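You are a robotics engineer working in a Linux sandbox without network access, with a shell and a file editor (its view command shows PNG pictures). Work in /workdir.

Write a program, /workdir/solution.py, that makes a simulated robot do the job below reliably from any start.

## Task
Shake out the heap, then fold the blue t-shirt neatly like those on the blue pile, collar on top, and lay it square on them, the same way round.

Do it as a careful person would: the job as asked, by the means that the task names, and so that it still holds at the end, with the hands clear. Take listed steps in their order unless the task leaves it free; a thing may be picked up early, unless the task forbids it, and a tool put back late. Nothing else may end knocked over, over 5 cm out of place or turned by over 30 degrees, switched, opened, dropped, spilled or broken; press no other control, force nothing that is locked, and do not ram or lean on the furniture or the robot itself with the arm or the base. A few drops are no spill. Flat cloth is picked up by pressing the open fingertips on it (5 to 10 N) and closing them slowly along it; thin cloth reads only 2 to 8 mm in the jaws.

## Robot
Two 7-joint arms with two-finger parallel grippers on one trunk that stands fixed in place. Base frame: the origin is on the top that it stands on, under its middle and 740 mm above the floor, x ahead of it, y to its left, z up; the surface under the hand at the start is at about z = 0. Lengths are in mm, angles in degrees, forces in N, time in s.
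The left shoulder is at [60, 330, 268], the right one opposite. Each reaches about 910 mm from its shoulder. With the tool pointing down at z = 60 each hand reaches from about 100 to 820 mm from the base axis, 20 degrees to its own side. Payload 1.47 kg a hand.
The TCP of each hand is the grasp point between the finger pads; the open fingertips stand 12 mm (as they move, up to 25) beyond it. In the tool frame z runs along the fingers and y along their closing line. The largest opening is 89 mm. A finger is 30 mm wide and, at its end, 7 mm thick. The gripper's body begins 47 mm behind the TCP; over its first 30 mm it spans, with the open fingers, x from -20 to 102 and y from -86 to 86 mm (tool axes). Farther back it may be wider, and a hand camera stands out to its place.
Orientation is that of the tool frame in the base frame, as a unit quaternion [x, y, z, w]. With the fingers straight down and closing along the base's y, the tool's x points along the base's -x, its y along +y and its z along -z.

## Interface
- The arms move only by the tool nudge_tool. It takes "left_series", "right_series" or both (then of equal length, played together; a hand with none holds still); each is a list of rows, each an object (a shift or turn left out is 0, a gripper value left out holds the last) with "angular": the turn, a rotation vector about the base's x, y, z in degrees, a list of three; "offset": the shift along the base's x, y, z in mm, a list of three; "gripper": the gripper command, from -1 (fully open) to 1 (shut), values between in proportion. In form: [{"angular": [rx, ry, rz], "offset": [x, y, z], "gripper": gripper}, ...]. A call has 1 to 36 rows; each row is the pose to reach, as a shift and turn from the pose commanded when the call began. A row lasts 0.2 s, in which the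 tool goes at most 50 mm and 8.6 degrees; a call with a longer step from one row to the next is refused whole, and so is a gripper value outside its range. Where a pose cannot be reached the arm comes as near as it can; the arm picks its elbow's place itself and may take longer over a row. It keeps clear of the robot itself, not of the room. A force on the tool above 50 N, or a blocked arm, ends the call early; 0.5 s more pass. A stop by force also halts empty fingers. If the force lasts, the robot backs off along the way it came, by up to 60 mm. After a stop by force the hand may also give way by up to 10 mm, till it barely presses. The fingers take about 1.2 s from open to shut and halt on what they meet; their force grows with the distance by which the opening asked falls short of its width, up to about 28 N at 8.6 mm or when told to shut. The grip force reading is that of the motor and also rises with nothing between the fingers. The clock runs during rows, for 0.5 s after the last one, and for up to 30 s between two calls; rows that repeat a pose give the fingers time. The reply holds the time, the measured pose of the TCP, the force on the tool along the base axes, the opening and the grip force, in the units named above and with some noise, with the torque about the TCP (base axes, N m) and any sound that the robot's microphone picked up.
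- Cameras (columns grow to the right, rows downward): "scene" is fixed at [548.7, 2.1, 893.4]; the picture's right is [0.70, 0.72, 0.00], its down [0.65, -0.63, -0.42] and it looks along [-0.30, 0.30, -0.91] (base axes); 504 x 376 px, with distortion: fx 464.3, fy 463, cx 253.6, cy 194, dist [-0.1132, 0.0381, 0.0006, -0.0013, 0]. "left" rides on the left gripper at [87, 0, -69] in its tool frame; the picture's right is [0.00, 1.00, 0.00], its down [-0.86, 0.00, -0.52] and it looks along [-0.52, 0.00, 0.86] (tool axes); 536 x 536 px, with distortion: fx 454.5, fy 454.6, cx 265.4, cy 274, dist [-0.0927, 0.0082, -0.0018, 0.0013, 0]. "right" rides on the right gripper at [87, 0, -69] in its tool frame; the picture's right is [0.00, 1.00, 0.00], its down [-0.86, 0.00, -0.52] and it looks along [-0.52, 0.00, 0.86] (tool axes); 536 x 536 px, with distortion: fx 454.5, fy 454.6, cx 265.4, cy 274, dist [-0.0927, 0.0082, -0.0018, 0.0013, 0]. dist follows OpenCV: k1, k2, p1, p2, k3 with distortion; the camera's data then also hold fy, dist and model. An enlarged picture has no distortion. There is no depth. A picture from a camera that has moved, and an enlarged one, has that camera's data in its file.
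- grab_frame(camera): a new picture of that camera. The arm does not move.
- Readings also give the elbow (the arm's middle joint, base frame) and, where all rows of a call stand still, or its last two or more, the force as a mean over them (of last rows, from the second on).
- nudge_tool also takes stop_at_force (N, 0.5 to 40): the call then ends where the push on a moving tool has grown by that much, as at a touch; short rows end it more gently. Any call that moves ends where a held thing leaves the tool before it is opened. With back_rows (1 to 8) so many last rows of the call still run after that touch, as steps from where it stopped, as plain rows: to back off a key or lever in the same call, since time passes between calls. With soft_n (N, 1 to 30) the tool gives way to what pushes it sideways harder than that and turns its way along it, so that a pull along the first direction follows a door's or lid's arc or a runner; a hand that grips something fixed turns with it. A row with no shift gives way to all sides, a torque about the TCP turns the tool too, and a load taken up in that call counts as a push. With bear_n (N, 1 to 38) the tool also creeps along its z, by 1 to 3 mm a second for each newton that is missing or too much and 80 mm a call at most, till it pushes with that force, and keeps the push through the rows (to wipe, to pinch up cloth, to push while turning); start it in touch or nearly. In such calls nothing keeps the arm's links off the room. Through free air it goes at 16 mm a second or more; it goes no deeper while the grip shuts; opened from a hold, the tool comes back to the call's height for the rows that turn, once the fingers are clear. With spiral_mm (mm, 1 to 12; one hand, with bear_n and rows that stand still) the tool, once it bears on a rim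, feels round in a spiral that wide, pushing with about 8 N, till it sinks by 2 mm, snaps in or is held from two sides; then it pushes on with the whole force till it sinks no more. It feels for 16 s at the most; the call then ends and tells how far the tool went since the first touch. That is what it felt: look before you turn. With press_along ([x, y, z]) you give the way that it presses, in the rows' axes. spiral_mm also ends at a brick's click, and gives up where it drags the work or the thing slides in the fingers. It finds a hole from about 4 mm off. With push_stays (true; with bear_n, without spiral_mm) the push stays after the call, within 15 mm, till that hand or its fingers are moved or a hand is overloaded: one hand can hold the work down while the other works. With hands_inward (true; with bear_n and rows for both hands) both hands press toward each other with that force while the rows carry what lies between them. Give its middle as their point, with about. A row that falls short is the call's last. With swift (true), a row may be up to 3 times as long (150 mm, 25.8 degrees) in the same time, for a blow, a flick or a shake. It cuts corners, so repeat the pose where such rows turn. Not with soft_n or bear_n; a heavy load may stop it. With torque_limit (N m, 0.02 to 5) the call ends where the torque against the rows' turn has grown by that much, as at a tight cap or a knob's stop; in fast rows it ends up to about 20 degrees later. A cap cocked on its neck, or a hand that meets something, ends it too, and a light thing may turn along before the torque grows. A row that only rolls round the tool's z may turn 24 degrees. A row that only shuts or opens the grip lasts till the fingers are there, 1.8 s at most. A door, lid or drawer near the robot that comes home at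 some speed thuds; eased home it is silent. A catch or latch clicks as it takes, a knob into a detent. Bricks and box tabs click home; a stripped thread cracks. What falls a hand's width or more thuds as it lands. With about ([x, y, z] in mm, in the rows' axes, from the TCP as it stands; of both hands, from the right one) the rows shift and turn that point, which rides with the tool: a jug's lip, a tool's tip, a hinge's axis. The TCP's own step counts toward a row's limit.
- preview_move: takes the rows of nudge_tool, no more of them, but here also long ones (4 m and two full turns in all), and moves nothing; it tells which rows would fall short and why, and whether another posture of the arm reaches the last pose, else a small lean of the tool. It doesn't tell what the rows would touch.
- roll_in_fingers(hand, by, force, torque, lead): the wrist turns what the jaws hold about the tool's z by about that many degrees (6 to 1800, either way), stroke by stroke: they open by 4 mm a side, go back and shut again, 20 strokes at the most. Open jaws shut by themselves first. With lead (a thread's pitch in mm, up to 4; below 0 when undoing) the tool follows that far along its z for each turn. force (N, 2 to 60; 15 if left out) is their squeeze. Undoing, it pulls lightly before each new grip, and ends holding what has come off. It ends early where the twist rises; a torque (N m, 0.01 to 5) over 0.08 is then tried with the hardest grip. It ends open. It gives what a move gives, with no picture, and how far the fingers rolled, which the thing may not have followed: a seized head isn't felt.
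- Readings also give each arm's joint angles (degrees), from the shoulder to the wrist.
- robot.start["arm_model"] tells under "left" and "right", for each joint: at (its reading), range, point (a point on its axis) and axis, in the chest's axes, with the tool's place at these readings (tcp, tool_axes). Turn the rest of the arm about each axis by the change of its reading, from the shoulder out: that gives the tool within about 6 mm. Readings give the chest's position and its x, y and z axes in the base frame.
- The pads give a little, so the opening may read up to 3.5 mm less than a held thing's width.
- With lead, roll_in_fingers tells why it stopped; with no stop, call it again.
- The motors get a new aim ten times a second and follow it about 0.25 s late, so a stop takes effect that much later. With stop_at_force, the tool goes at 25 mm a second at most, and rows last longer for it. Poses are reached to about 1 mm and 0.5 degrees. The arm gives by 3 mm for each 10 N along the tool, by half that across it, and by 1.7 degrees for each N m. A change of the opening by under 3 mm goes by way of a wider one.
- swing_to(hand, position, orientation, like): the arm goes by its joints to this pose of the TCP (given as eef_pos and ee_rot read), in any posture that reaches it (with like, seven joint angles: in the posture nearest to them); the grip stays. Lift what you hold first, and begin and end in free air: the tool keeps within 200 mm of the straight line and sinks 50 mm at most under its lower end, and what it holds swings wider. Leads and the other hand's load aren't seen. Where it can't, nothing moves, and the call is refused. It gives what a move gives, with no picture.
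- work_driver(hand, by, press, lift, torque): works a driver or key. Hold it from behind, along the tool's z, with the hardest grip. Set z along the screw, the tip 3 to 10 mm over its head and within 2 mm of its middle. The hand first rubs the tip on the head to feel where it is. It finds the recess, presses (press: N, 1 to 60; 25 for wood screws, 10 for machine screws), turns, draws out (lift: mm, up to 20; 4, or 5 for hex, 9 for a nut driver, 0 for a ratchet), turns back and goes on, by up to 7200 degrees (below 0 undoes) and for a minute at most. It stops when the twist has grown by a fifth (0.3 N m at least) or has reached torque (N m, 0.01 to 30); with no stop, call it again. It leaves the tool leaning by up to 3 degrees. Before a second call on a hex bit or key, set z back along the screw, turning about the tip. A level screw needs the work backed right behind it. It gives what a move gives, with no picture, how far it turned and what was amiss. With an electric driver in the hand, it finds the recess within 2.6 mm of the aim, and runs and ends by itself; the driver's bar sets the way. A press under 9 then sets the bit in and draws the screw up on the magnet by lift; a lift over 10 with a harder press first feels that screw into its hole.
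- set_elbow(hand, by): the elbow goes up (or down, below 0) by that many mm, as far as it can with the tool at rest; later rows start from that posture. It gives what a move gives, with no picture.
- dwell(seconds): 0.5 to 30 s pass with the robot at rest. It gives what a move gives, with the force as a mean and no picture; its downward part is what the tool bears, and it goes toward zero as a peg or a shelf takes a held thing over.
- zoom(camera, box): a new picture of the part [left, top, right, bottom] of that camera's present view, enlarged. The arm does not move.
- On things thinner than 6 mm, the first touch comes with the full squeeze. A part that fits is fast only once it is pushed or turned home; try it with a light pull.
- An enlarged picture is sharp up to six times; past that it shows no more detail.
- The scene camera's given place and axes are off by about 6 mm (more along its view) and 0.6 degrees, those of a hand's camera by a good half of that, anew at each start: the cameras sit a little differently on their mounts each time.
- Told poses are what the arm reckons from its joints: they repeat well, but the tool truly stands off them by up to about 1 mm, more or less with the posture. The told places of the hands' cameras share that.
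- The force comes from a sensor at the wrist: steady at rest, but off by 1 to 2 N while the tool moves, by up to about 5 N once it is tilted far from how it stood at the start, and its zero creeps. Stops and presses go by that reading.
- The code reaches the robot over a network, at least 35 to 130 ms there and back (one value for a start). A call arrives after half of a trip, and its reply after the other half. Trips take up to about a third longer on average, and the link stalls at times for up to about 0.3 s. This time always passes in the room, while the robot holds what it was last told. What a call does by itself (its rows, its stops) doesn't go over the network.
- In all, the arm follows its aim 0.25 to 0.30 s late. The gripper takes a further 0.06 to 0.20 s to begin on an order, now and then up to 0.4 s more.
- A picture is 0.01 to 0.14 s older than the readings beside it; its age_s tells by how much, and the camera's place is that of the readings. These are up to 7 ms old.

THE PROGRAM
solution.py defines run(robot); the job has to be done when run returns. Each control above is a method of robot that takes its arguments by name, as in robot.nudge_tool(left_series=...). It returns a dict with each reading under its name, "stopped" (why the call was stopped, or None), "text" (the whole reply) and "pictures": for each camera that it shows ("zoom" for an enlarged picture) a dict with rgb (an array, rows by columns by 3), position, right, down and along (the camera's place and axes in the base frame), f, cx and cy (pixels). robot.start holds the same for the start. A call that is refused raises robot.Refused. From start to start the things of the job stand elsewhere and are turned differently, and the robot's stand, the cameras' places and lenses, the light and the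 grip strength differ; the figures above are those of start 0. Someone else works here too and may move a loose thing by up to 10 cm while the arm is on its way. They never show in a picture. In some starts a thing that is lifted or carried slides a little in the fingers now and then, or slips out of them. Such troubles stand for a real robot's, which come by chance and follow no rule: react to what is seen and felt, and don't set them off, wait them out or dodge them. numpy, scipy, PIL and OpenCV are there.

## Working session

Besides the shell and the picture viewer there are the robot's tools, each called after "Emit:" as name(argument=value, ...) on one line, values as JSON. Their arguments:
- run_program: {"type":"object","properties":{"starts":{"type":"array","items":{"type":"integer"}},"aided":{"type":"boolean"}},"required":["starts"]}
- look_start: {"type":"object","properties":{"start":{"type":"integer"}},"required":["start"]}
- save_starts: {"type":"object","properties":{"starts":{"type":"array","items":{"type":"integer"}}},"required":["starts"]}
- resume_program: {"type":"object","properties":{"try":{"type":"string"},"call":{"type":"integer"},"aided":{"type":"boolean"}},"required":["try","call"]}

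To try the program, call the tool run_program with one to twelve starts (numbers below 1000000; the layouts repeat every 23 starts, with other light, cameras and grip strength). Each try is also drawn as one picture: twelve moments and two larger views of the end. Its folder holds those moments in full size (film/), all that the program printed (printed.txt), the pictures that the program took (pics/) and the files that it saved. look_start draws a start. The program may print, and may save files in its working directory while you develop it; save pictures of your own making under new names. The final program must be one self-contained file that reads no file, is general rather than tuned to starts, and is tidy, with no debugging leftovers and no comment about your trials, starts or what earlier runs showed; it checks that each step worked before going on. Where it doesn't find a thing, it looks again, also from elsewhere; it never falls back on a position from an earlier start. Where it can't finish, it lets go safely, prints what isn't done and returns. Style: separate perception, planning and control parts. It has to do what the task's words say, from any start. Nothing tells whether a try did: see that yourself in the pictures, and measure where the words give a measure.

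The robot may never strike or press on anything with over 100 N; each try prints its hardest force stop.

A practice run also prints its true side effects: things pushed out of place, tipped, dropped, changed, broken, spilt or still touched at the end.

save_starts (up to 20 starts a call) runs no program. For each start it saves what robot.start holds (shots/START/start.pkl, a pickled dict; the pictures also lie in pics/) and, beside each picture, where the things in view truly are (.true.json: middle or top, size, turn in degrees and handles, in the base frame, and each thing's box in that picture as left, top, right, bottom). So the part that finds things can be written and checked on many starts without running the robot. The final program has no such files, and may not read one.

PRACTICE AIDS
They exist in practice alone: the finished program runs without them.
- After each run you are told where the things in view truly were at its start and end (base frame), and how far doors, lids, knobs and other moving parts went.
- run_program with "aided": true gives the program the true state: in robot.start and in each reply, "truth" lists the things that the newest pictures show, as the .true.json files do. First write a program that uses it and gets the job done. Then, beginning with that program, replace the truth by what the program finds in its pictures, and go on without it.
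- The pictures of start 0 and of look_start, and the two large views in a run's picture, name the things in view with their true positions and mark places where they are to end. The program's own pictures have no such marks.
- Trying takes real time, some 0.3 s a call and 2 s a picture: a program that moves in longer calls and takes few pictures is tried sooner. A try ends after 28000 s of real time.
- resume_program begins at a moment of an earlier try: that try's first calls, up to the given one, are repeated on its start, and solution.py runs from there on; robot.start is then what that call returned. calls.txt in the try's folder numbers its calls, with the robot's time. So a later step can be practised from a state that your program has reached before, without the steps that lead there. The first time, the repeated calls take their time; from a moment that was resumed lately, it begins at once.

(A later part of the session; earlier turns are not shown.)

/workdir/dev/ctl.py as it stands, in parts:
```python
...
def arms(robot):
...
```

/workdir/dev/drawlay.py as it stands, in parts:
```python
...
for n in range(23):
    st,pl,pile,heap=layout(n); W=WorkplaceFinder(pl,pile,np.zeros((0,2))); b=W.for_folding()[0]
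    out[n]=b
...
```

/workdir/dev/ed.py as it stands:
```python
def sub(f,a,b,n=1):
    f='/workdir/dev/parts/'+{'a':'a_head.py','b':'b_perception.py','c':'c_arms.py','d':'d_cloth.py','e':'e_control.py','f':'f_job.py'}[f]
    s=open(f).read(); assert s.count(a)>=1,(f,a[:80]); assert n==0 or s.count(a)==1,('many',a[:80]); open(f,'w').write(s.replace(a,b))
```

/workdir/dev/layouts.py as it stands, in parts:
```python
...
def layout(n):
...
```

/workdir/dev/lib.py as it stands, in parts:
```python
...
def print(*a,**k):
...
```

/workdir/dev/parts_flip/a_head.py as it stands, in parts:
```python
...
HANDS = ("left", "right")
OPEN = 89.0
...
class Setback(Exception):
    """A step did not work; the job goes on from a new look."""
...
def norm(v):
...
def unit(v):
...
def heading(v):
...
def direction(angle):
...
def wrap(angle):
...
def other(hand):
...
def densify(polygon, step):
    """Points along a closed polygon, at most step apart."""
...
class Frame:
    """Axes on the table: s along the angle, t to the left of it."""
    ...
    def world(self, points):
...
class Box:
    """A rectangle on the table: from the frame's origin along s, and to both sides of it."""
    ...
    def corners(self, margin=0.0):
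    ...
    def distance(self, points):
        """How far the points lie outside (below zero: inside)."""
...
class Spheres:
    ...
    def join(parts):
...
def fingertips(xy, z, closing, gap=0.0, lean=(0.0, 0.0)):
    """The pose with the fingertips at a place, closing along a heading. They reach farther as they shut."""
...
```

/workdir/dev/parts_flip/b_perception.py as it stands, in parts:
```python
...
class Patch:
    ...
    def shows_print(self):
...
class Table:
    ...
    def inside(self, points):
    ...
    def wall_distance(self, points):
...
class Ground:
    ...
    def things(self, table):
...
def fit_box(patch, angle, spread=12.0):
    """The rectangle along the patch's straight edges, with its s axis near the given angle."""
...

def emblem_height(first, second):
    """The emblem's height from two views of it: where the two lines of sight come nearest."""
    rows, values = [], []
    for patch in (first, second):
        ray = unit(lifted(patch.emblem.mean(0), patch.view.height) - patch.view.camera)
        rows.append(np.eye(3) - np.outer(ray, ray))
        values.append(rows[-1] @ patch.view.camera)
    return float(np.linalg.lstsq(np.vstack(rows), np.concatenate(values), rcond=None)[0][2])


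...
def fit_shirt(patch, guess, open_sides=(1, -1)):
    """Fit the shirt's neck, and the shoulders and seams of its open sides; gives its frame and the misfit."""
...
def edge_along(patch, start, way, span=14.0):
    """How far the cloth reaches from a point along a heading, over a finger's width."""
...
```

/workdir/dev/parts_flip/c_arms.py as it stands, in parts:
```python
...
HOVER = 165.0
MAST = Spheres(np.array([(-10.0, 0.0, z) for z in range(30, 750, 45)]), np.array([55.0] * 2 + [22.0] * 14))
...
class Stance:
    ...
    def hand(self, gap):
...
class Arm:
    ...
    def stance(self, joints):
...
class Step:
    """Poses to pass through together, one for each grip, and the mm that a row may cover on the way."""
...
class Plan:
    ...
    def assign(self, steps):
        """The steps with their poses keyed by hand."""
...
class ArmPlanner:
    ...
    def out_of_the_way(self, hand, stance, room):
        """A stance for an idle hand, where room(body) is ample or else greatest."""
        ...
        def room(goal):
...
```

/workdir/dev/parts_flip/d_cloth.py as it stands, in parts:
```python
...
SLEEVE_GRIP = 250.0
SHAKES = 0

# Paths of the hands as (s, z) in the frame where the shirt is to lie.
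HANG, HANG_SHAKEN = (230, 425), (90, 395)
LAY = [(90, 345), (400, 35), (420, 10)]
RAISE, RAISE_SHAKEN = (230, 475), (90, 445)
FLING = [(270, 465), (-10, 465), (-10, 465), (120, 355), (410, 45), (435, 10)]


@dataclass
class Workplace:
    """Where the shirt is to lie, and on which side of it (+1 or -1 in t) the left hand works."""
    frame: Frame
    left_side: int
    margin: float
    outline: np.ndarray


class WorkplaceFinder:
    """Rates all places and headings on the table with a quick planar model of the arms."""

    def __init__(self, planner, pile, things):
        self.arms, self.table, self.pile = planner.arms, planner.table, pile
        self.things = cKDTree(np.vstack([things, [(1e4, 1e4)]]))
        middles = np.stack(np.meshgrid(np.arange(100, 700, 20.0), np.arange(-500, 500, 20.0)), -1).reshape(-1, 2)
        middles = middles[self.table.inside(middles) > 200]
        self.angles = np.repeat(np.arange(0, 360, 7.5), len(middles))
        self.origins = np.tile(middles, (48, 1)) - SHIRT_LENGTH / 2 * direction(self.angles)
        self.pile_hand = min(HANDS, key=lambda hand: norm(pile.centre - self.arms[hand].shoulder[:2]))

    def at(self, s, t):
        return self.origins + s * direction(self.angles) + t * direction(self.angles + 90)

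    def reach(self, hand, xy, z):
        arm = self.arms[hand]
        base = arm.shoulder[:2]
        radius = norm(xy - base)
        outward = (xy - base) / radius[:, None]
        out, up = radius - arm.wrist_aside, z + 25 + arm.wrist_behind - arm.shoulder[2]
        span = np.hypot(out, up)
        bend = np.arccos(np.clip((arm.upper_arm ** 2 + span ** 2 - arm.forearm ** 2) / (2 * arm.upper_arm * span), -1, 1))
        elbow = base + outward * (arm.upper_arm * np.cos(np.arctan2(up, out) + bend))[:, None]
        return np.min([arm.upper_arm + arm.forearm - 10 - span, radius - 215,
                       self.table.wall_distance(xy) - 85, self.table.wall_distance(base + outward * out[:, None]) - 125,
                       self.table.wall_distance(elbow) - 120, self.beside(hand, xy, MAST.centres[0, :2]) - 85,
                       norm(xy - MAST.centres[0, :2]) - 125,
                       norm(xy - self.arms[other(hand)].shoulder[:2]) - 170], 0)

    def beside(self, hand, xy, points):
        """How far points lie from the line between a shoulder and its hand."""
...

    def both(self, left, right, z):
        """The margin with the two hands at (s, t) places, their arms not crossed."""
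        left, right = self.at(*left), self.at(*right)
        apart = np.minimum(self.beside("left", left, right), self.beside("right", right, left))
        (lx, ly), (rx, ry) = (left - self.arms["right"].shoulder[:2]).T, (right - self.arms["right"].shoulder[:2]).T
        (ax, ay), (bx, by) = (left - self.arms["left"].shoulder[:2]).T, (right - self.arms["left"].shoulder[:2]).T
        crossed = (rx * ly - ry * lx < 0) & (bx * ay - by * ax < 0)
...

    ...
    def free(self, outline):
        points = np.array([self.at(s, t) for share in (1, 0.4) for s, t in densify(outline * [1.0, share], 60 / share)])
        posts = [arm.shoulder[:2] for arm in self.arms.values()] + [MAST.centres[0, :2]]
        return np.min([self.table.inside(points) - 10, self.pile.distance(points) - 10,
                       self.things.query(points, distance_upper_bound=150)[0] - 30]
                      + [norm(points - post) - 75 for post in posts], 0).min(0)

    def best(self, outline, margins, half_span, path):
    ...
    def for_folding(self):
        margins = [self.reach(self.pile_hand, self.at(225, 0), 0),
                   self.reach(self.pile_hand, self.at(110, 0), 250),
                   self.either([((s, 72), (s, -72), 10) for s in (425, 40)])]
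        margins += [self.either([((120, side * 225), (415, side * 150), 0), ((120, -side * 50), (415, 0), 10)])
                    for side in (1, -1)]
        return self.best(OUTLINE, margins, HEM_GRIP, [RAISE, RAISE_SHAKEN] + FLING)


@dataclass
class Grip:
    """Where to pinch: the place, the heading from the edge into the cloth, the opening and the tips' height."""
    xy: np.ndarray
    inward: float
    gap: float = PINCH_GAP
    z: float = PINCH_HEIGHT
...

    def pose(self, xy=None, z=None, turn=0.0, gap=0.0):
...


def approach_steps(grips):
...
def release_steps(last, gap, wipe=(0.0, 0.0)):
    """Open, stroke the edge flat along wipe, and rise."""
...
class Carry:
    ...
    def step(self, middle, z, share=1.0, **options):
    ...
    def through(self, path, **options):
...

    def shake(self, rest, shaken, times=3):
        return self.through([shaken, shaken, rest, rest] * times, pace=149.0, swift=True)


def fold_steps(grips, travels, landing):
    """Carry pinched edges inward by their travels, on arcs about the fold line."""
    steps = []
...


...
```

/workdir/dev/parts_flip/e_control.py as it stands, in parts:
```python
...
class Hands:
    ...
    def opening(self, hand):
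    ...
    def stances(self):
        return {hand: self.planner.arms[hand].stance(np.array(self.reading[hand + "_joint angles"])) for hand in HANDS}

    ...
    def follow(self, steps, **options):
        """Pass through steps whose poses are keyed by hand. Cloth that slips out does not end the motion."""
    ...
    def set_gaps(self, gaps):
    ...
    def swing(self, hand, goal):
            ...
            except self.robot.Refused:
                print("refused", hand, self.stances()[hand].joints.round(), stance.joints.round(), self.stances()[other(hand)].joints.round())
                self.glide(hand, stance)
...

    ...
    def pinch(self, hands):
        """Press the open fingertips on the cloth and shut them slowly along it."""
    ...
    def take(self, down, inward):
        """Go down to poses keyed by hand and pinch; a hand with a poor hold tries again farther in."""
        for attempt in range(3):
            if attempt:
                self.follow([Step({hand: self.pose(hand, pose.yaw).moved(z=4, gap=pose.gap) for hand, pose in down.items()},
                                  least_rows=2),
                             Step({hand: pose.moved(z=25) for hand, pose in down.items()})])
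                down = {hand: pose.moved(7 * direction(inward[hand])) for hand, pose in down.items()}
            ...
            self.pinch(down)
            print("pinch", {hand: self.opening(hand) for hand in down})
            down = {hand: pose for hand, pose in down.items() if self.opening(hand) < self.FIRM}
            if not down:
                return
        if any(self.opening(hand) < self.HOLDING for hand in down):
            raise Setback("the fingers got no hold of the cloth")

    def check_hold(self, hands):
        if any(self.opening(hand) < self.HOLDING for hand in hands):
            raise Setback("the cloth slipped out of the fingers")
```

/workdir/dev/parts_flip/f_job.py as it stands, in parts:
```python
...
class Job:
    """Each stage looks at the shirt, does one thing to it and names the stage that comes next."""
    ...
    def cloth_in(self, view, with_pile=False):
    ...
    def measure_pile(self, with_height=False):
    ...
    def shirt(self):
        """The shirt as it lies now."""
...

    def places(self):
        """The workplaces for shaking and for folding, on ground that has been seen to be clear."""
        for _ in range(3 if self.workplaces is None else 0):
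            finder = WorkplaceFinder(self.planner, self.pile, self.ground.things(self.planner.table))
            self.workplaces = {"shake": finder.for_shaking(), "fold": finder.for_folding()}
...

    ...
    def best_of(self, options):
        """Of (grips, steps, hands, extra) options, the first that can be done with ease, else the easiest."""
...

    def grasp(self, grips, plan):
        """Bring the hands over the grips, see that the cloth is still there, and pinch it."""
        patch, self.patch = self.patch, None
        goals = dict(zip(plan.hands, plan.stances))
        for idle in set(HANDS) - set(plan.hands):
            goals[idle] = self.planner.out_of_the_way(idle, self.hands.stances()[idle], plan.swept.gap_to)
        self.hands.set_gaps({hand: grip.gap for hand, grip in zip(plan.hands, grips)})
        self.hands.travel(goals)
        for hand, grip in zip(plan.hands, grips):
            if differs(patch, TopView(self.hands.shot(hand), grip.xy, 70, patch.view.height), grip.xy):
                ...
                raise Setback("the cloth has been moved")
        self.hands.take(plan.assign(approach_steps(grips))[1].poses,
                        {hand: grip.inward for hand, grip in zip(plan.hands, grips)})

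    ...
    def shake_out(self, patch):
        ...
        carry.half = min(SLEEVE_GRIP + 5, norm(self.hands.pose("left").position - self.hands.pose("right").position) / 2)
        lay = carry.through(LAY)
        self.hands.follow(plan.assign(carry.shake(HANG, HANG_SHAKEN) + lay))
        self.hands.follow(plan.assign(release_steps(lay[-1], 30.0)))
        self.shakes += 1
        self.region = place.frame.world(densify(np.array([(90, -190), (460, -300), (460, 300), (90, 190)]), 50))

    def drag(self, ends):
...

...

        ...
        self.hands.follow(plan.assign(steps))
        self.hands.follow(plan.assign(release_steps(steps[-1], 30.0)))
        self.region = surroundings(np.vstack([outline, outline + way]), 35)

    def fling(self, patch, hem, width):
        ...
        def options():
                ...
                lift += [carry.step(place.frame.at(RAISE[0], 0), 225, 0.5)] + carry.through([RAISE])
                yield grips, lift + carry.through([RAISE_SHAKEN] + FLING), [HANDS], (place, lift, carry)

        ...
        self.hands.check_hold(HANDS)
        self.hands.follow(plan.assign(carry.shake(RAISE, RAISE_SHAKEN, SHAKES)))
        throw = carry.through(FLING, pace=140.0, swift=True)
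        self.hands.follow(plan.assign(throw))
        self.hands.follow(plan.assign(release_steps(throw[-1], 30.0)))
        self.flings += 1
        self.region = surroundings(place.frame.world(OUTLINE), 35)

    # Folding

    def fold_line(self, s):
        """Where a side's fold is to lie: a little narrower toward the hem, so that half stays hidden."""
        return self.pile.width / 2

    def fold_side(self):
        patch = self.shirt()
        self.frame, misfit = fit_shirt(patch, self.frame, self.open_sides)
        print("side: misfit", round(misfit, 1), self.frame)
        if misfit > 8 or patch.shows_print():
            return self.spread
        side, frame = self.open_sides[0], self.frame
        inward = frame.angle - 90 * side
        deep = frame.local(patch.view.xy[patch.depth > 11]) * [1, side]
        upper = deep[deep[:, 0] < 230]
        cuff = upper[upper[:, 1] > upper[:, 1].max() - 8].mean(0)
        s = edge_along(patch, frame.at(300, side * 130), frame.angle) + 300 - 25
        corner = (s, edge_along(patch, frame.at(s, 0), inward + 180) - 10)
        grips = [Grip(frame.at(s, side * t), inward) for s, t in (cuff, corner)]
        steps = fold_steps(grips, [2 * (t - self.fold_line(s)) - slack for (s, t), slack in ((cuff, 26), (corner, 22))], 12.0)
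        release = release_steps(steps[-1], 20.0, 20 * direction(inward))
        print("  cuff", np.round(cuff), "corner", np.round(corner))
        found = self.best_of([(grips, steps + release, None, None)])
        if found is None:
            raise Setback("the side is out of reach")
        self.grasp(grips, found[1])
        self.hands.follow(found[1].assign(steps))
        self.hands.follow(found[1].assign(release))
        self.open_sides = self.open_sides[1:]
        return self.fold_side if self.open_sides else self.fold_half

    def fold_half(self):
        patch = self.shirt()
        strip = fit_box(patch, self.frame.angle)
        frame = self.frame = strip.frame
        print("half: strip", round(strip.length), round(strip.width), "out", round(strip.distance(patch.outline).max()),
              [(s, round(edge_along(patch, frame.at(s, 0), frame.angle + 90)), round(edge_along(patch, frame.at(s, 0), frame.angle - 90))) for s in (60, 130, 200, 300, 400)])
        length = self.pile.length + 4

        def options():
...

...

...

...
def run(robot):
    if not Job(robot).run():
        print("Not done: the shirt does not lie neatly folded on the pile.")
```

View /workdir/view/a.png

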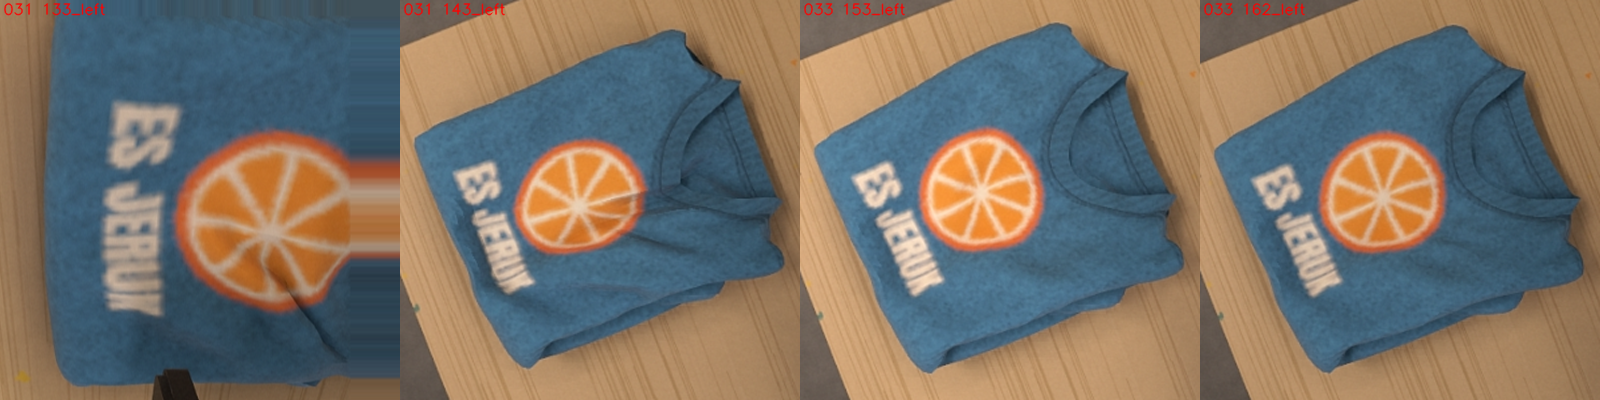

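```bash
cd /workdir/dev; cat build.sh; cat ed.py; python3 - <<'E'
from ed import sub
import re
# ---------------- cloth planning
sub('d','SHAKES = 0\n','FOLD_GRIP = 14.0\n')
sub('d','''RAISE, RAISE_SHAKEN = (230, 475), (90, 445)
''','''RAISE = (230, 475)
''')
sub('d','''class WorkplaceFinder:
    """Rates all places and headings on the table with a quick planar model of the arms."""

    def __init__(self, planner, pile, things):
        self.arms, self.table, self.pile = planner.arms, planner.table, pile
        self.things = cKDTree(np.vstack([things, [(1e4, 1e4)]]))
''','''class Room:
    """The part of the table where cloth may lie: clear of the pile, of other things and of the robot's posts."""

    def __init__(self, planner, pile, things):
        self.table, self.pile = planner.table, pile
        self.things = cKDTree(np.vstack([things, [(1e4, 1e4)]]))
        self.posts = [arm.shoulder[:2] for arm in planner.arms.values()] + [MAST.centres[0, :2]]

    def margin(self, points):
        return np.min([self.table.inside(points) - 10, self.pile.distance(points) - 10,
                       self.things.query(points, distance_upper_bound=150)[0] - 30]
                      + [norm(points - post) - 75 for post in self.posts], 0)


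class WorkplaceFinder:
    """Rates all places and headings on the table with a quick planar model of the arms."""

    def __init__(self, planner, room):
        self.arms, self.table, self.room = planner.arms, planner.table, room
''')
sub('d','norm(pile.centre - self.arms[hand].shoulder[:2]))','norm(room.pile.centre - self.arms[hand].shoulder[:2]))')
sub('d','''        points = np.array([self.at(s, t) for share in (1, 0.4) for s, t in densify(outline * [1.0, share], 60 / share)])
        posts = [arm.shoulder[:2] for arm in self.arms.values()] + [MAST.centres[0, :2]]
        return np.min([self.table.inside(points) - 10, self.pile.distance(points) - 10,
                       self.things.query(points, distance_upper_bound=150)[0] - 30]
                      + [norm(points - post) - 75 for post in posts], 0).min(0)
''','''        points = [self.at(s, t) for share in (1, 0.4) for s, t in densify(outline * [1.0, share], 60 / share)]
        return self.room.margin(np.array(points)).min(0)
''')
sub('d','''                   self.reach(self.pile_hand, self.at(110, 0), 250),
''','')
sub('d','[RAISE, RAISE_SHAKEN] + FLING','[RAISE] + FLING')
sub('d','''    def shake(self, rest, shaken, times=3):
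        return self.through([shaken, shaken, rest, rest] * times, pace=149.0, swift=True)
''','''    def shake(self):
        return self.through([HANG_SHAKEN, HANG_SHAKEN, HANG, HANG] * 3, pace=149.0, swift=True)
''')
p='parts/d_cloth.py'; s=open(p).read()
s=s[:s.index('def fold_steps')]+'''@dataclass
class Fold:
    """Two pinched edges carried inward by their travels, on arcs about the crease, and drawn apart to stay taut."""
    grips: list
    travels: list
    landing: float
    tension: float = 0.0

    @property
    def wipe(self):
        return 18.0 * direction(self.grips[0].inward)

    def steps(self, deeper=(0.0, 0.0)):
        """The steps, for pinches that were set so much deeper into the cloth than planned."""
        steps, apart = [], self.tension * unit(self.grips[0].xy - self.grips[1].xy)
        for angle in (30, 60, 90, 120, 150, 170, 180):
            poses = []
            for grip, travel, depth, sign in zip(self.grips, self.travels, deeper, (1, -1)):
                ahead = depth + 14 + (travel - 2 * depth - 14) * (1 - np.cos(np.radians(angle))) / 2
                rise = (travel - 6) / 2 * np.sin(np.radians(angle)) * (0.85 if travel > 200 else 1.0)
                xy = grip.xy + ahead * direction(grip.inward) + sign * apart * min(1.0, angle / 60)
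                poses.append(grip.pose(xy, rise + self.landing * angle / 180))
            steps.append(Step(tuple(poses), least_rows=2))
        return steps


def side_fold(patch, frame, side, width):
    """Fold a side in by its cuff and its hem corner, so that the strip gets a width and tapers to the hem."""
    inward = frame.angle - 90 * side
    deep = frame.local(patch.view.xy[patch.depth > 11]) * [1, side]
    upper = deep[deep[:, 0] < 230]
    cuff = upper[upper[:, 1] > upper[:, 1].max() - 8].mean(0)
    s = edge_along(patch, frame.at(300, side * 130), frame.angle) + 300 - 25
    corner = (s, edge_along(patch, frame.at(s, 0), inward + 180) - 10)
    return Fold([Grip(frame.at(s, side * t), inward) for s, t in (cuff, corner)],
                [2 * cuff[1] - width - 26, 2 * corner[1] - width - 16], 12.0)


def half_folds(patch, strip):
    """Ways to fold a strip by its shoulders over its hem; the hands lean apart more and more to get room."""
    frame, sides = strip.frame, (1, -1)
    for lean in (6, 12, 18):
        t = min(72.0, strip.width / 2 - 13)
        starts = [100 - edge_along(patch, frame.at(100, side * t), frame.angle + 180, 6) + 12 for side in sides]
        grips = [Grip(frame.at(s, side * t), frame.angle, 40.0, 8.0, -side * lean * frame.across)
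                 for s, side in zip(starts, sides)]
        yield Fold(grips, [strip.length - 2 * s for s in starts], 24.0, tension=6.0)


class Tow:
    """Draws a folded shirt by its fold over the table and up onto the pile, from the collar's end.

    It is never let hang, for its sides would spring open. Like a trailer it turns about a point behind the hand.
    """

    TRAIL = 150.0
    HEIGHT = 55.0

    def __init__(self, bundle, pile):
        self.bundle, self.pile, frame = bundle, pile, bundle.frame
        xy = frame.at(bundle.length - FOLD_GRIP, 0)
        self.at_pile = pile.distance(xy) < 40
        self.grip = Grip(xy, frame.angle + 180, 44.0, 9.0 + self.at_pile * (pile.height + 8))

    def track(self, stops):
        """Frames at the turning point, heading for the hand, on the way by stops to the pile's heading."""
        frames = [Frame(self.grip.xy - self.TRAIL * self.bundle.frame.along, self.bundle.frame.angle)]
        for stop in stops + [None]:
            here = frames[-1]
            turn = wrap((self.pile.frame.angle if stop is None else heading(stop - here.origin)) - here.angle)
            frames += [Frame(here.origin, here.angle + turn * k) for k in np.linspace(0, 1, int(abs(turn) / 20) + 2)[1:]]
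            if stop is not None:
                frames += [Frame(xy, here.angle + turn) for xy in np.linspace(here.origin, stop, 5)[1:]]
        return frames

    def tracks(self, room):
        """The tracks that end before the pile, those with clear ground and little turning first."""
        outline = densify(Box(Frame(np.array([self.TRAIL + FOLD_GRIP - self.bundle.length, 0]), 0),
                              self.bundle.length, self.bundle.width).corners(), 60)
        start, rated = self.grip.xy - self.TRAIL * self.bundle.frame.along, []
        for run_up in (150, 180, 215, 260, 320):
            goal = self.pile.frame.at(-run_up, 0)
            bends = [[(start + goal) / 2 + r * direction(a)] for r in (110, 220) for a in range(0, 360, 45)]
            for via in [[]] + bends:
                frames = self.track(via + [goal])
                turning = np.abs(np.diff([frame.angle for frame in frames])).sum()
                margin = room.margin(np.vstack([frame.world(outline) for frame in frames[2:]])).min()
                rated.append((turning + max(0, 215 - run_up) - 4 * min(0.0, margin + 10), frames))
        return [frames for _, frames in sorted(rated, key=lambda option: option[0])]

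    def steps(self, track):
        """The steps along a track and onto the pile; the last one sets the fold down."""
        start = self.bundle.frame.angle
        steps = [Step((self.grip.pose(frame.at(self.TRAIL, 0), self.HEIGHT, frame.angle - start),), 30.0) for frame in track]
        turn = track[-1].angle - start if track else wrap(self.pile.frame.angle - start)
        now = self.pile.frame.local(track[-1].at(self.TRAIL, 0) if track else self.grip.xy)[0]
        end = (self.pile.length + self.bundle.length) / 2 - FOLD_GRIP
        path = [(s, z) for s, z in ((-30, 60), (70, 80), (end - 25, 45)) if s > now] or [(now, 40)]
        return steps + [Step((self.grip.pose(self.pile.frame.at(s, 0), self.pile.height + z, turn),), pace)
                        for (s, z), pace in zip(path + [(end, 20)], [25.0] * len(path) + [15.0])]

    def options(self, room):
        return map(self.steps, [[]] if self.at_pile else self.tracks(room)[:12])


def smoothing_poses(frame, s, z, gaps):
    """The fingertips on a shirt's middle line, opening across it."""
    return [Step((fingertips(frame.at(s, 0), z, frame.angle + 90, gap),)) for gap in gaps]
'''
open(p,'w').write(s)
# ---------------- control
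sub('e','''        """Go down to poses keyed by hand and pinch; a hand with a poor hold tries again farther in."""
        for attempt in range(3):
''','''        """Go down to poses keyed by hand and pinch. A hand with a poor hold tries again deeper; tells by how much."""
        deeper = dict.fromkeys(down, 0.0)
        for attempt in range(3):
''')
sub('e','''for hand, pose in down.items()}
            self.follow([Step(down)])''','''for hand, pose in down.items()}
                deeper.update({hand: 7.0 * attempt for hand in down})
            self.follow([Step(down)])''')
sub('e','''            print("pinch", {hand: self.opening(hand) for hand in down})''','''            print("pinch", {hand: self.opening(hand) for hand in down})  # dbg''')
sub('e','''            if not down:
                return
        if any(self.opening(hand) < self.HOLDING for hand in down):
            raise Setback("the fingers got no hold of the cloth")
''','''            if not down:
                break
        if any(self.opening(hand) < self.HOLDING for hand in down):
            raise Setback("the fingers got no hold of the cloth")
        return list(deeper.values())

    def release(self, hands, gap, wipe=(0.0, 0.0)):
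        steps = release_steps(Step(tuple(self.pose(hand) for hand in hands)), gap, wipe)
        self.follow([replace(step, poses=dict(zip(hands, step.poses))) for step in steps])
''')
sub('e','''self.stances()[other(hand)].joints.round())''','''self.stances()[other(hand)].joints.round())  # dbg''')
# ---------------- perception
sub('b','''def emblem_height(''','''def print_frame(patch, near):
    """A frame at the emblem that lies nearest to a frame's origin, heading for its lettering; or None."""
    if len(patch.emblem) == 0:
        return None
    middle = patch.emblem[np.argmin(norm(patch.emblem - near.origin))]
    for _ in range(4):
        middle = patch.emblem[norm(patch.emblem - middle) < 55].mean(0)
    s, t = Frame(middle, near.angle).local(patch.lettering).T
    letters = patch.lettering[(s > 20) & (s < 100) & (np.abs(t) < 85)]
    return Frame(middle, heading(letters.mean(0) - middle)) if len(letters) * patch.view.cell ** 2 > 300 else None


def emblem_height(''')
E
python3 - <<'E'
import sys; sys.path.insert(0,'/workdir/dev')
import os; os.chdir('/workdir/dev')
from ed import sub
p='parts/f_job.py'; s=open(p).read()
s=s[:s.index('    # Folding\n')]+'''    # Folding

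    def fold(self, folds):
        found = self.best_of((fold.grips, fold.steps() + release_steps(fold.steps()[-1], 22.0, fold.wipe), None, fold)
                             for fold in folds)
        if found is None:
            raise Setback("the edge to be folded is out of reach")
        grips, plan, fold = found
        self.hands.follow(plan.assign(fold.steps(self.grasp(grips, plan))))
        self.hands.release(plan.hands, 22.0, fold.wipe)

    def fold_side(self):
        patch = self.shirt()
        self.frame, misfit = fit_shirt(patch, self.frame, self.open_sides)
        print("side: misfit", round(misfit, 1), self.frame)  # dbg
        if misfit > 8 or patch.shows_print():
            return self.spread
        self.fold([side_fold(patch, self.frame, self.open_sides[0], self.pile.width)])
        self.open_sides = self.open_sides[1:]
        return self.fold_side if self.open_sides else self.fold_half

    def fold_half(self):
        patch = self.shirt()
        strip = fit_box(patch, self.frame.angle)
        frame = strip.frame
        print("half: strip", round(strip.length), round(strip.width), "out", round(strip.distance(patch.outline).max()), [(s, round(edge_along(patch, frame.at(s, 0), frame.angle + 90)), round(edge_along(patch, frame.at(s, 0), frame.angle - 90))) for s in (60, 130, 200, 300, 400)])  # dbg
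        self.fold(half_folds(patch, strip))
        self.frame = Frame(frame.at(strip.length + 10, 0), frame.angle + 180)
        self.region = densify(Box(self.frame, self.pile.length, strip.width).corners(50), 50)
        print("folded:", fit_box(self.shirt(), self.frame.angle))  # dbg
        self.smooth(self.frame, 0.0)
        return self.transfer

    def smooth(self, frame, floor, s=88.0):
        """Set the shut fingertips lightly on a folded shirt's chest and spread them."""
        rehearsal = smoothing_poses(frame, s, HOVER - 20, [0.0]) + smoothing_poses(frame, s, floor, [0.0, OPEN])
        plan = self.planner.plan(rehearsal, self.hands.stances())
        if plan.margin < 0:
            return
        hand, self.patch = plan.hands[0], None
        self.set_out(plan, [0.0])
        self.hands.follow(plan.assign(smoothing_poses(frame, s, floor + 42, [0.0])))
        touch = plan.assign([replace(rehearsal[1], pace=10.0)])
        self.hands.follow(touch, stop_at_force=2)
        z = floor + self.hands.pose(hand).position[2] - touch[0].poses[hand].position[2]
        print("  contact", round(z - floor))  # dbg
        self.hands.follow(plan.assign(smoothing_poses(frame, s, z, np.minimum(np.arange(10, 120, 10), OPEN))))
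        self.hands.rise()

    # Stacking

    def transfer(self):
        self.measure_pile()
        patch = self.shirt()
        bundle = fit_box(patch, self.frame.angle)
        print("transfer: bundle", round(bundle.length), round(bundle.width), "out", round(bundle.distance(patch.outline).max()), "emblem", len(patch.emblem) and bundle.frame.local(patch.emblem.mean(0)).round(), len(patch.emblem) * 4)  # dbg
        self.tow(bundle)
        self.inspect()  # dbg
        self.smooth(self.pile.frame, self.pile.height + 6)
        return self.inspect

    def tow(self, bundle):
        tow = Tow(bundle, self.pile)
        found = self.best_of(([tow.grip], steps + release_steps(steps[-1], 35.0), None, steps) for steps in tow.options(self.room()))
        if found is None:
            raise Setback("the pile is out of reach")
        grips, plan, steps = found
        self.grasp(grips, plan)
        self.hands.follow(plan.assign(steps[:-1]))
        self.hands.check_hold(plan.hands)
        self.hands.follow(plan.assign(steps[-1:]), stop_at_force=2.5)
        self.hands.release(plan.hands, 35.0)

    def inspect(self):
        view = self.view(densify(self.pile.corners(45), 50), self.pile.height + 18, 1.5)[1]
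        patch = self.cloth_in(view, with_pile=True)[0]
        box = fit_box(patch, self.pile.frame.angle)
        local = self.pile.frame.local(patch.outline)
        print("inspect: box", round(box.length), round(box.width), round(box.frame.angle - self.pile.frame.angle, 1), "s", local[:, 0].min().round(), (local[:, 0].max() - self.pile.length).round(), "t", (local[:, 1].min() + self.pile.width / 2).round(), (local[:, 1].max() - self.pile.width / 2).round(), "emblem", len(patch.emblem) and self.pile.frame.local(patch.emblem.mean(0)).round(), round(len(patch.emblem) * 2.25))  # dbg
        return None


def run(robot):
    if not Job(robot).run():
        print("Not done: the shirt does not lie neatly folded on the pile.")
'''
open(p,'w').write(s)
sub('f','''    def places(self):
''','''    def room(self):
        return Room(self.planner, self.pile, self.ground.things(self.planner.table))

    def places(self):
''')
sub('f','WorkplaceFinder(self.planner, self.pile, self.ground.things(self.planner.table))','WorkplaceFinder(self.planner, self.room())')
sub('f','''    def grasp(self, grips, plan):
        """Bring the hands over the grips, see that the cloth is still there, and pinch it."""
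        patch, self.patch = self.patch, None
        goals = dict(zip(plan.hands, plan.stances))
        for idle in set(HANDS) - set(plan.hands):
            goals[idle] = self.planner.out_of_the_way(idle, self.hands.stances()[idle], plan.swept.gap_to)
        self.hands.set_gaps({hand: grip.gap for hand, grip in zip(plan.hands, grips)})
        self.hands.travel(goals)
''','''    def set_out(self, plan, gaps):
        """Bring the plan's hands to their first stances, and an idle one out of their way."""
        goals = dict(zip(plan.hands, plan.stances))
        for idle in set(HANDS) - set(plan.hands):
            goals[idle] = self.planner.out_of_the_way(idle, self.hands.stances()[idle], plan.swept.gap_to)
        self.hands.set_gaps(dict(zip(plan.hands, gaps)))
        self.hands.travel(goals)

    def grasp(self, grips, plan):
        """Bring the hands over the grips, see that the cloth is still there, and pinch it."""
        patch, self.patch = self.patch, None
        self.set_out(plan, [grip.gap for grip in grips])
''')
sub('f','''        self.hands.take(plan.assign(approach_steps(grips))[1].poses,
                        {hand''','''        return self.hands.take(plan.assign(approach_steps(grips))[1].poses,
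                               {hand''')
sub('f','''        lay = carry.through(LAY)
        self.hands.follow(plan.assign(carry.shake(HANG, HANG_SHAKEN) + lay))
        self.hands.follow(plan.assign(release_steps(lay[-1], 30.0)))
''','''        self.hands.follow(plan.assign(carry.shake() + carry.through(LAY)))
        self.hands.release(HANDS, 30.0)
''')
sub('f','''        self.hands.follow(plan.assign(release_steps(steps[-1], 30.0)))
''','''        self.hands.release(plan.hands, 30.0)
''')
sub('f','lift + carry.through([RAISE_SHAKEN] + FLING)','lift + carry.through(FLING)')
sub('f','''        self.hands.follow(plan.assign(carry.shake(RAISE, RAISE_SHAKEN, SHAKES)))
        throw = carry.through(FLING, pace=140.0, swift=True)
        self.hands.follow(plan.assign(throw))
        self.hands.follow(plan.assign(release_steps(throw[-1], 30.0)))
''','''        self.hands.follow(plan.assign(carry.through(FLING, pace=140.0, swift=True)))
        self.hands.release(HANDS, 30.0)
''')
s=open(p).read().split('\n')
s=[l+'  # dbg' if l.strip().startswith('print(') and 'dbg' not in l and 'Setback' not in l and 'Not done' not in l else l for l in s]
open(p,'w').write('\n'.join(s))
E
./build.sh; sed -i 's/WorkplaceFinder(pl,pile,np.zeros((0,2)))/WorkplaceFinder(pl,Room(pl,pile,np.zeros((0,2))))/' layouts.py drawlay.py
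cat > towtest.py <<'E'
from layouts import *
ims=[]
for n in map(int,sys.argv[1:]) if sys.argv[1:] else range(23):
    st,pl,pile,heap=layout(n); room=Room(pl,pile,np.zeros((0,2))); W=WorkplaceFinder(pl,room); b=W.for_folding()[0]
    bundle=Box(Frame(b.frame.at(450,0),b.frame.angle+180),222,182); t0=time.time()
    stances={h:pl.arms[h].stance(np.array(st[h+'_joint angles'])) for h in HANDS}
    tow=Tow(bundle,pile); ms=[]
    for steps in tow.options(room):
        plan=pl.plan(approach_steps([tow.grip])+steps,stances); ms.append(round(max(plan.margin,-999)))
        if plan.margin>5: break
    im=np.full((400,400,3),255,np.uint8); P=lambda p:(int(200-(p[1]-80)*0.28),int(200-(p[0]-280)*0.28))
    g=np.stack(np.meshgrid(np.arange(400),np.arange(400)),-1); xy=np.stack([280+(200-g[...,1])/.28,80+(200-g[...,0])/.28],-1)
    im[pl.table.inside(xy)>0]=(200,220,235); im[pl.table.wall_distance(xy)<0]=(120,120,120)
    poly=lambda q,c,cl=True:cv2.polylines(im,[np.array([P(p) for p in q])],cl,c,1,cv2.LINE_AA)
    poly(pile.corners(),(255,0,0)); poly(bundle.corners(),(0,0,255)); poly([s.poses[0].position for s in steps],(0,100,0),False)
    for h in HANDS: cv2.circle(im,P(pl.arms[h].shoulder),18,(0,0,0),1)
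    cv2.putText(im,f'{n}',(3,16),0,.6,(0,0,0),1,cv2.LINE_AA); ims.append(im)
    print(n,b.frame.origin.round(),wrap(b.frame.angle),round(b.margin),plan.hands,ms,round(time.time()-t0,1),'turning',round(np.abs(np.diff([s.poses[0].yaw for s in steps])).sum()))
while len(ims)%6: ims.append(ims[0]*0)
cv2.imwrite('/workdir/view/a.png',cv2.resize(np.vstack([np.hstack(ims[i:i+6]) for i in range(0,len(ims),6)]),None,fx=.7,fy=.7,interpolation=cv2.INTER_AREA))
E
python3 towtest.py 0 3 4 5 8 14 17 18 19 20 11 22
```

```text
#!/bin/bash
cd /workdir/dev; cat parts/*.py > main.py
def sub(f,a,b,n=1):
    f='/workdir/dev/parts/'+{'a':'a_head.py','b':'b_perception.py','c':'c_arms.py','d':'d_cloth.py','e':'e_control.py','f':'f_job.py'}[f]
    s=open(f).read(); assert s.count(a)>=1,(f,a[:80]); assert n==0 or s.count(a)==1,('many',a[:80]); open(f,'w').write(s.replace(a,b))
0 [223. 237.] -45.0 7 ('left',) [31] 0.2 turning 146
3 [ 249. -253.] 60.0 -19 () [-4, -999, -999, -17, -25, -999, -39, -59, -999, -999, -999, -999] 2.4 turning 167
4 [223. 237.] -45.0 14 ('left',) [-49, 54] 0.4 turning 155
5 [ 223. -237.] 45.0 14 ('left',) [-31, -31, -31, -31, -31, -31, -31, -31, -31, -31, -31, -31] 2.3 turning 224
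8 [223. 217.] -45.0 9 ('left',) [29] 0.3 turning 98
14 [223. 237.] -45.0 14 ('left',) [78] 0.2 turning 99
17 [223. 237.] -45.0 14 ('left',) [45] 0.2 turning 122
18 [223. 237.] -45.0 4 ('left',) [41] 0.3 turning 83
19 [223. 237.] -45.0 14 () [-999, -999, -43, -999, -999, -999, -18, -56, -999, -999, -999, -999] 2.7 turning 180
20 [203. 197.] -45.0 11 ('left',) [35] 0.3 turning 90
11 [223. 237.] -45.0 14 ('left',) [-8, -42, 53] 0.8 turning 156
22 [223. 237.] -45.0 14 ('left',) [99] 0.3 turning 131
```

View /workdir/view/a.png

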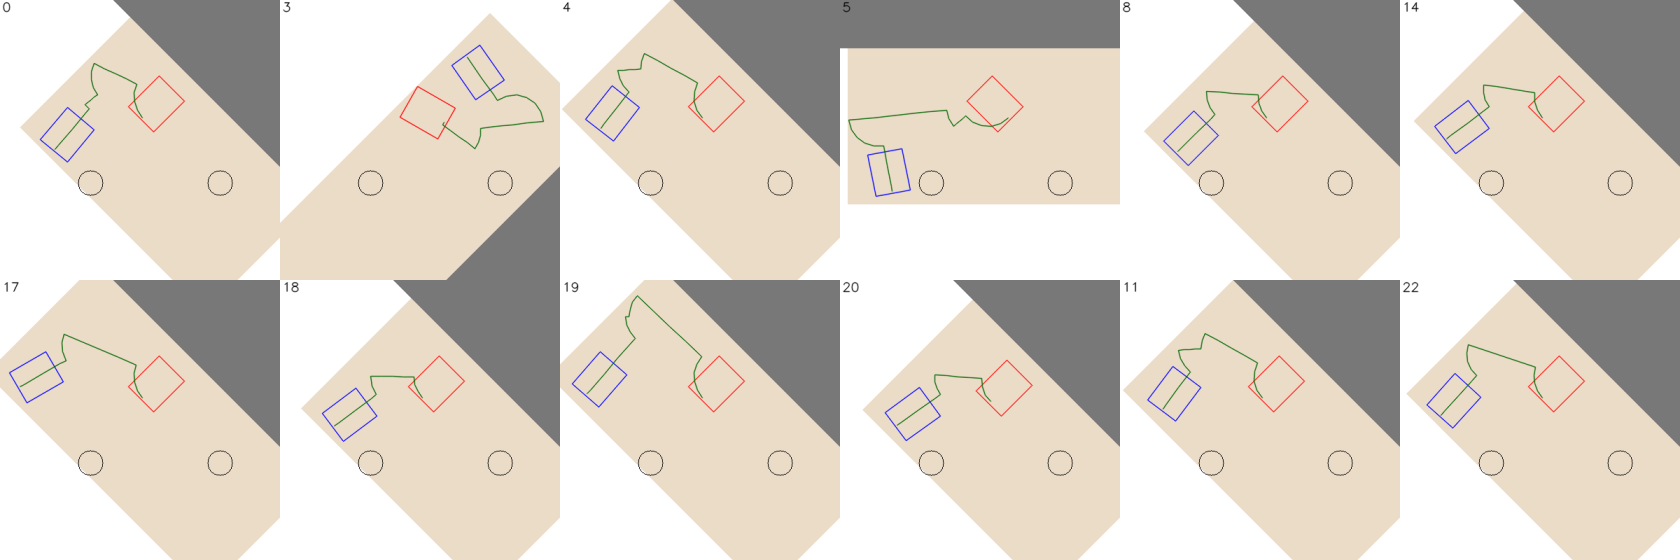

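```bash
cd /workdir/dev; python3 - <<'E'
from ed import sub
p='parts/d_cloth.py'; s=open(p).read()
a=s.index('    def reach(self, hand, xy, z):'); b=s.index('    def both(self')
reach=s[a:b]; s=s[:a]+s[b:]
s=s.replace('''                      + [norm(points - post) - 75 for post in self.posts], 0)

''','''                      + [norm(points - post) - 75 for post in self.posts], 0)

'''+reach)
s=s.replace('''    """The part of the table where cloth may lie: clear of the pile, of other things and of the robot's posts."""''','''    """A quick planar model of where cloth may lie and of where a hand can work."""''')
s=s.replace("        self.table, self.pile = planner.table, pile\n","        self.arms, self.table, self.pile = planner.arms, planner.table, pile\n")
s=s.replace("for arm in planner.arms.values()] + [MAST.centres[0, :2]]\n","for arm in self.arms.values()] + [MAST.centres[0, :2]]\n        self.pile_hand = min(HANDS, key=lambda hand: norm(pile.centre - self.arms[hand].shoulder[:2]))\n")
s=s.replace("        self.pile_hand = min(HANDS, key=lambda hand: norm(room.pile.centre - self.arms[hand].shoulder[:2]))\n","")
s=s.replace('''    """Rates all places and headings on the table with a quick planar model of the arms."""

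    def __init__(self, planner, room):
        self.arms, self.table, self.room = planner.arms, planner.table, room
''','''    """Rates all places and headings on the table."""

    def __init__(self, room):
        self.arms, self.room = room.arms, room
''').replace("middles[self.table.inside(middles) > 200]","middles[room.table.inside(middles) > 200]")
a=s.index('class WorkplaceFinder'); b=s.index('class Grip')
s=s[:a]+s[a:b].replace('self.reach(','self.room.reach(').replace('self.beside(','self.room.beside(').replace('self.pile_hand','self.room.pile_hand')+s[b:]
a=s.index('    def track(self, stops)'); b=s.index('def smoothing_poses')
s=s[:a]+'''    def track(self, run_up, lead_out, lead_in):
        """The turning point's frames on a Bezier curve from where it lies to a place before the pile."""
        start, goal = self.grip.xy - self.TRAIL * self.bundle.frame.along, self.pile.frame.at(-run_up, 0)
        knots = np.array([start, start + lead_out * self.bundle.frame.along, goal - lead_in * self.pile.frame.along, goal])
        k = np.linspace(0, 1, 200)[:, None]
        points = np.hstack([(1 - k) ** 3, 3 * k * (1 - k) ** 2, 3 * k * k * (1 - k), k ** 3]) @ knots
        headings = [self.bundle.frame.angle, *map(heading, np.diff(points, axis=0)[1:]), self.pile.frame.angle]
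        angles = np.degrees(np.unwrap(np.radians(headings)))
        progress = np.r_[0, np.cumsum(norm(np.diff(points, axis=0)) / 50 + np.abs(np.diff(angles)) / 15)]
        picks = np.linspace(0, progress[-1], int(progress[-1]) + 2)
        return [Frame(np.array([x, y]), angle)
                for x, y, angle in zip(*(np.interp(picks, progress, values) for values in (*points.T, angles)))]

    def tracks(self, room):
        """Tracks, first those with clear ground, easy reach, little turning and a straight run at the pile."""
        body = Box(Frame(np.array([self.TRAIL + FOLD_GRIP - self.bundle.length, 0]), 0), self.bundle.length - 40, self.bundle.width)
        outline, rated = densify(body.corners(), 60), []
        for run_up, *leads in itertools.product((70, 100, 140, 180, 220, 280), *[(15, 60, 120, 200, 320)] * 2):
            frames = self.track(run_up, *leads)
            turning = np.abs(np.diff([frame.angle for frame in frames])).sum()
            ground = room.margin(np.vstack([frame.world(outline) for frame in frames[1:-3] or frames])).min()
            reach = room.reach(room.pile_hand, np.array([frame.at(self.TRAIL, 0) for frame in frames]), self.HEIGHT).min()
            rated.append((turning + max(0, 220 - run_up) - 4 * min(0.0, ground + 10) - 6 * min(0.0, reach - 10), frames))
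        return [frames for _, frames in sorted(rated, key=lambda option: option[0])]

    def steps(self, track):
        """The steps along a track and over the pile; the last one sets the fold down."""
        start, pile = self.bundle.frame.angle, self.pile
        path = [(frame.at(self.TRAIL, 0), frame.angle - start) for frame in track]
        turn = path[-1][1] if path else wrap(pile.frame.angle - start)
        now = pile.frame.local(path[-1][0] if path else self.grip.xy)[0]
        end = (pile.length + self.bundle.length) / 2 - FOLD_GRIP
        path += [(pile.frame.at(s, 0), turn) for s in (-30, 70) if s > now + 15]
        heights = [np.interp(pile.distance(xy), (-70, 30, 130), (pile.height + 80, pile.height + 60, self.HEIGHT)) for xy, _ in path]
        return [Step((self.grip.pose(xy, z, yaw),), 28.0) for (xy, yaw), z in zip(path, heights)] + [
            Step((self.grip.pose(pile.frame.at(max(now, end - 25), 0), pile.height + 45, turn),), 25.0),
            Step((self.grip.pose(pile.frame.at(end, 0), pile.height + 20, turn),), 15.0)]

    def options(self, room):
        return map(self.steps, [[]] if self.at_pile else self.tracks(room)[:12])


'''+s[b:]
open(p,'w').write(s)
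sub('f','WorkplaceFinder(self.planner, self.room())','WorkplaceFinder(self.room())')
E
./build.sh; sed -i 's/WorkplaceFinder(pl,/WorkplaceFinder(/' layouts.py drawlay.py towtest.py; python3 towtest.py 0 3 4 5 8 14 17 18 19 20 11 22
```

```text
0 [223. 237.] -45.0 7 ('left',) [30] 0.5 turning 124
3 [ 249. -253.] 60.0 -19 ('right',) [-9, -6, 8] 1.3 turning 155
4 [223. 237.] -45.0 14 ('left',) [43] 0.7 turning 152
5 [ 223. -237.] 45.0 14 ('left',) [-31, -31, -31, -31, -31, -31, -31, -31, -31, -31, -31, -31] 4.9 turning 252
8 [223. 217.] -45.0 9 ('left',) [28] 0.7 turning 104
14 [223. 237.] -45.0 14 ('left',) [78] 0.6 turning 106
17 [223. 237.] -45.0 14 ('left',) [56] 0.6 turning 127
18 [223. 237.] -45.0 4 ('left',) [40] 0.6 turning 90
19 [223. 237.] -45.0 14 ('left',) [10] 0.7 turning 154
20 [203. 197.] -45.0 11 ('left',) [34] 0.7 turning 97
11 [223. 237.] -45.0 14 ('left',) [40] 0.6 turning 154
22 [223. 237.] -45.0 14 ('left',) [102] 0.6 turning 137
```

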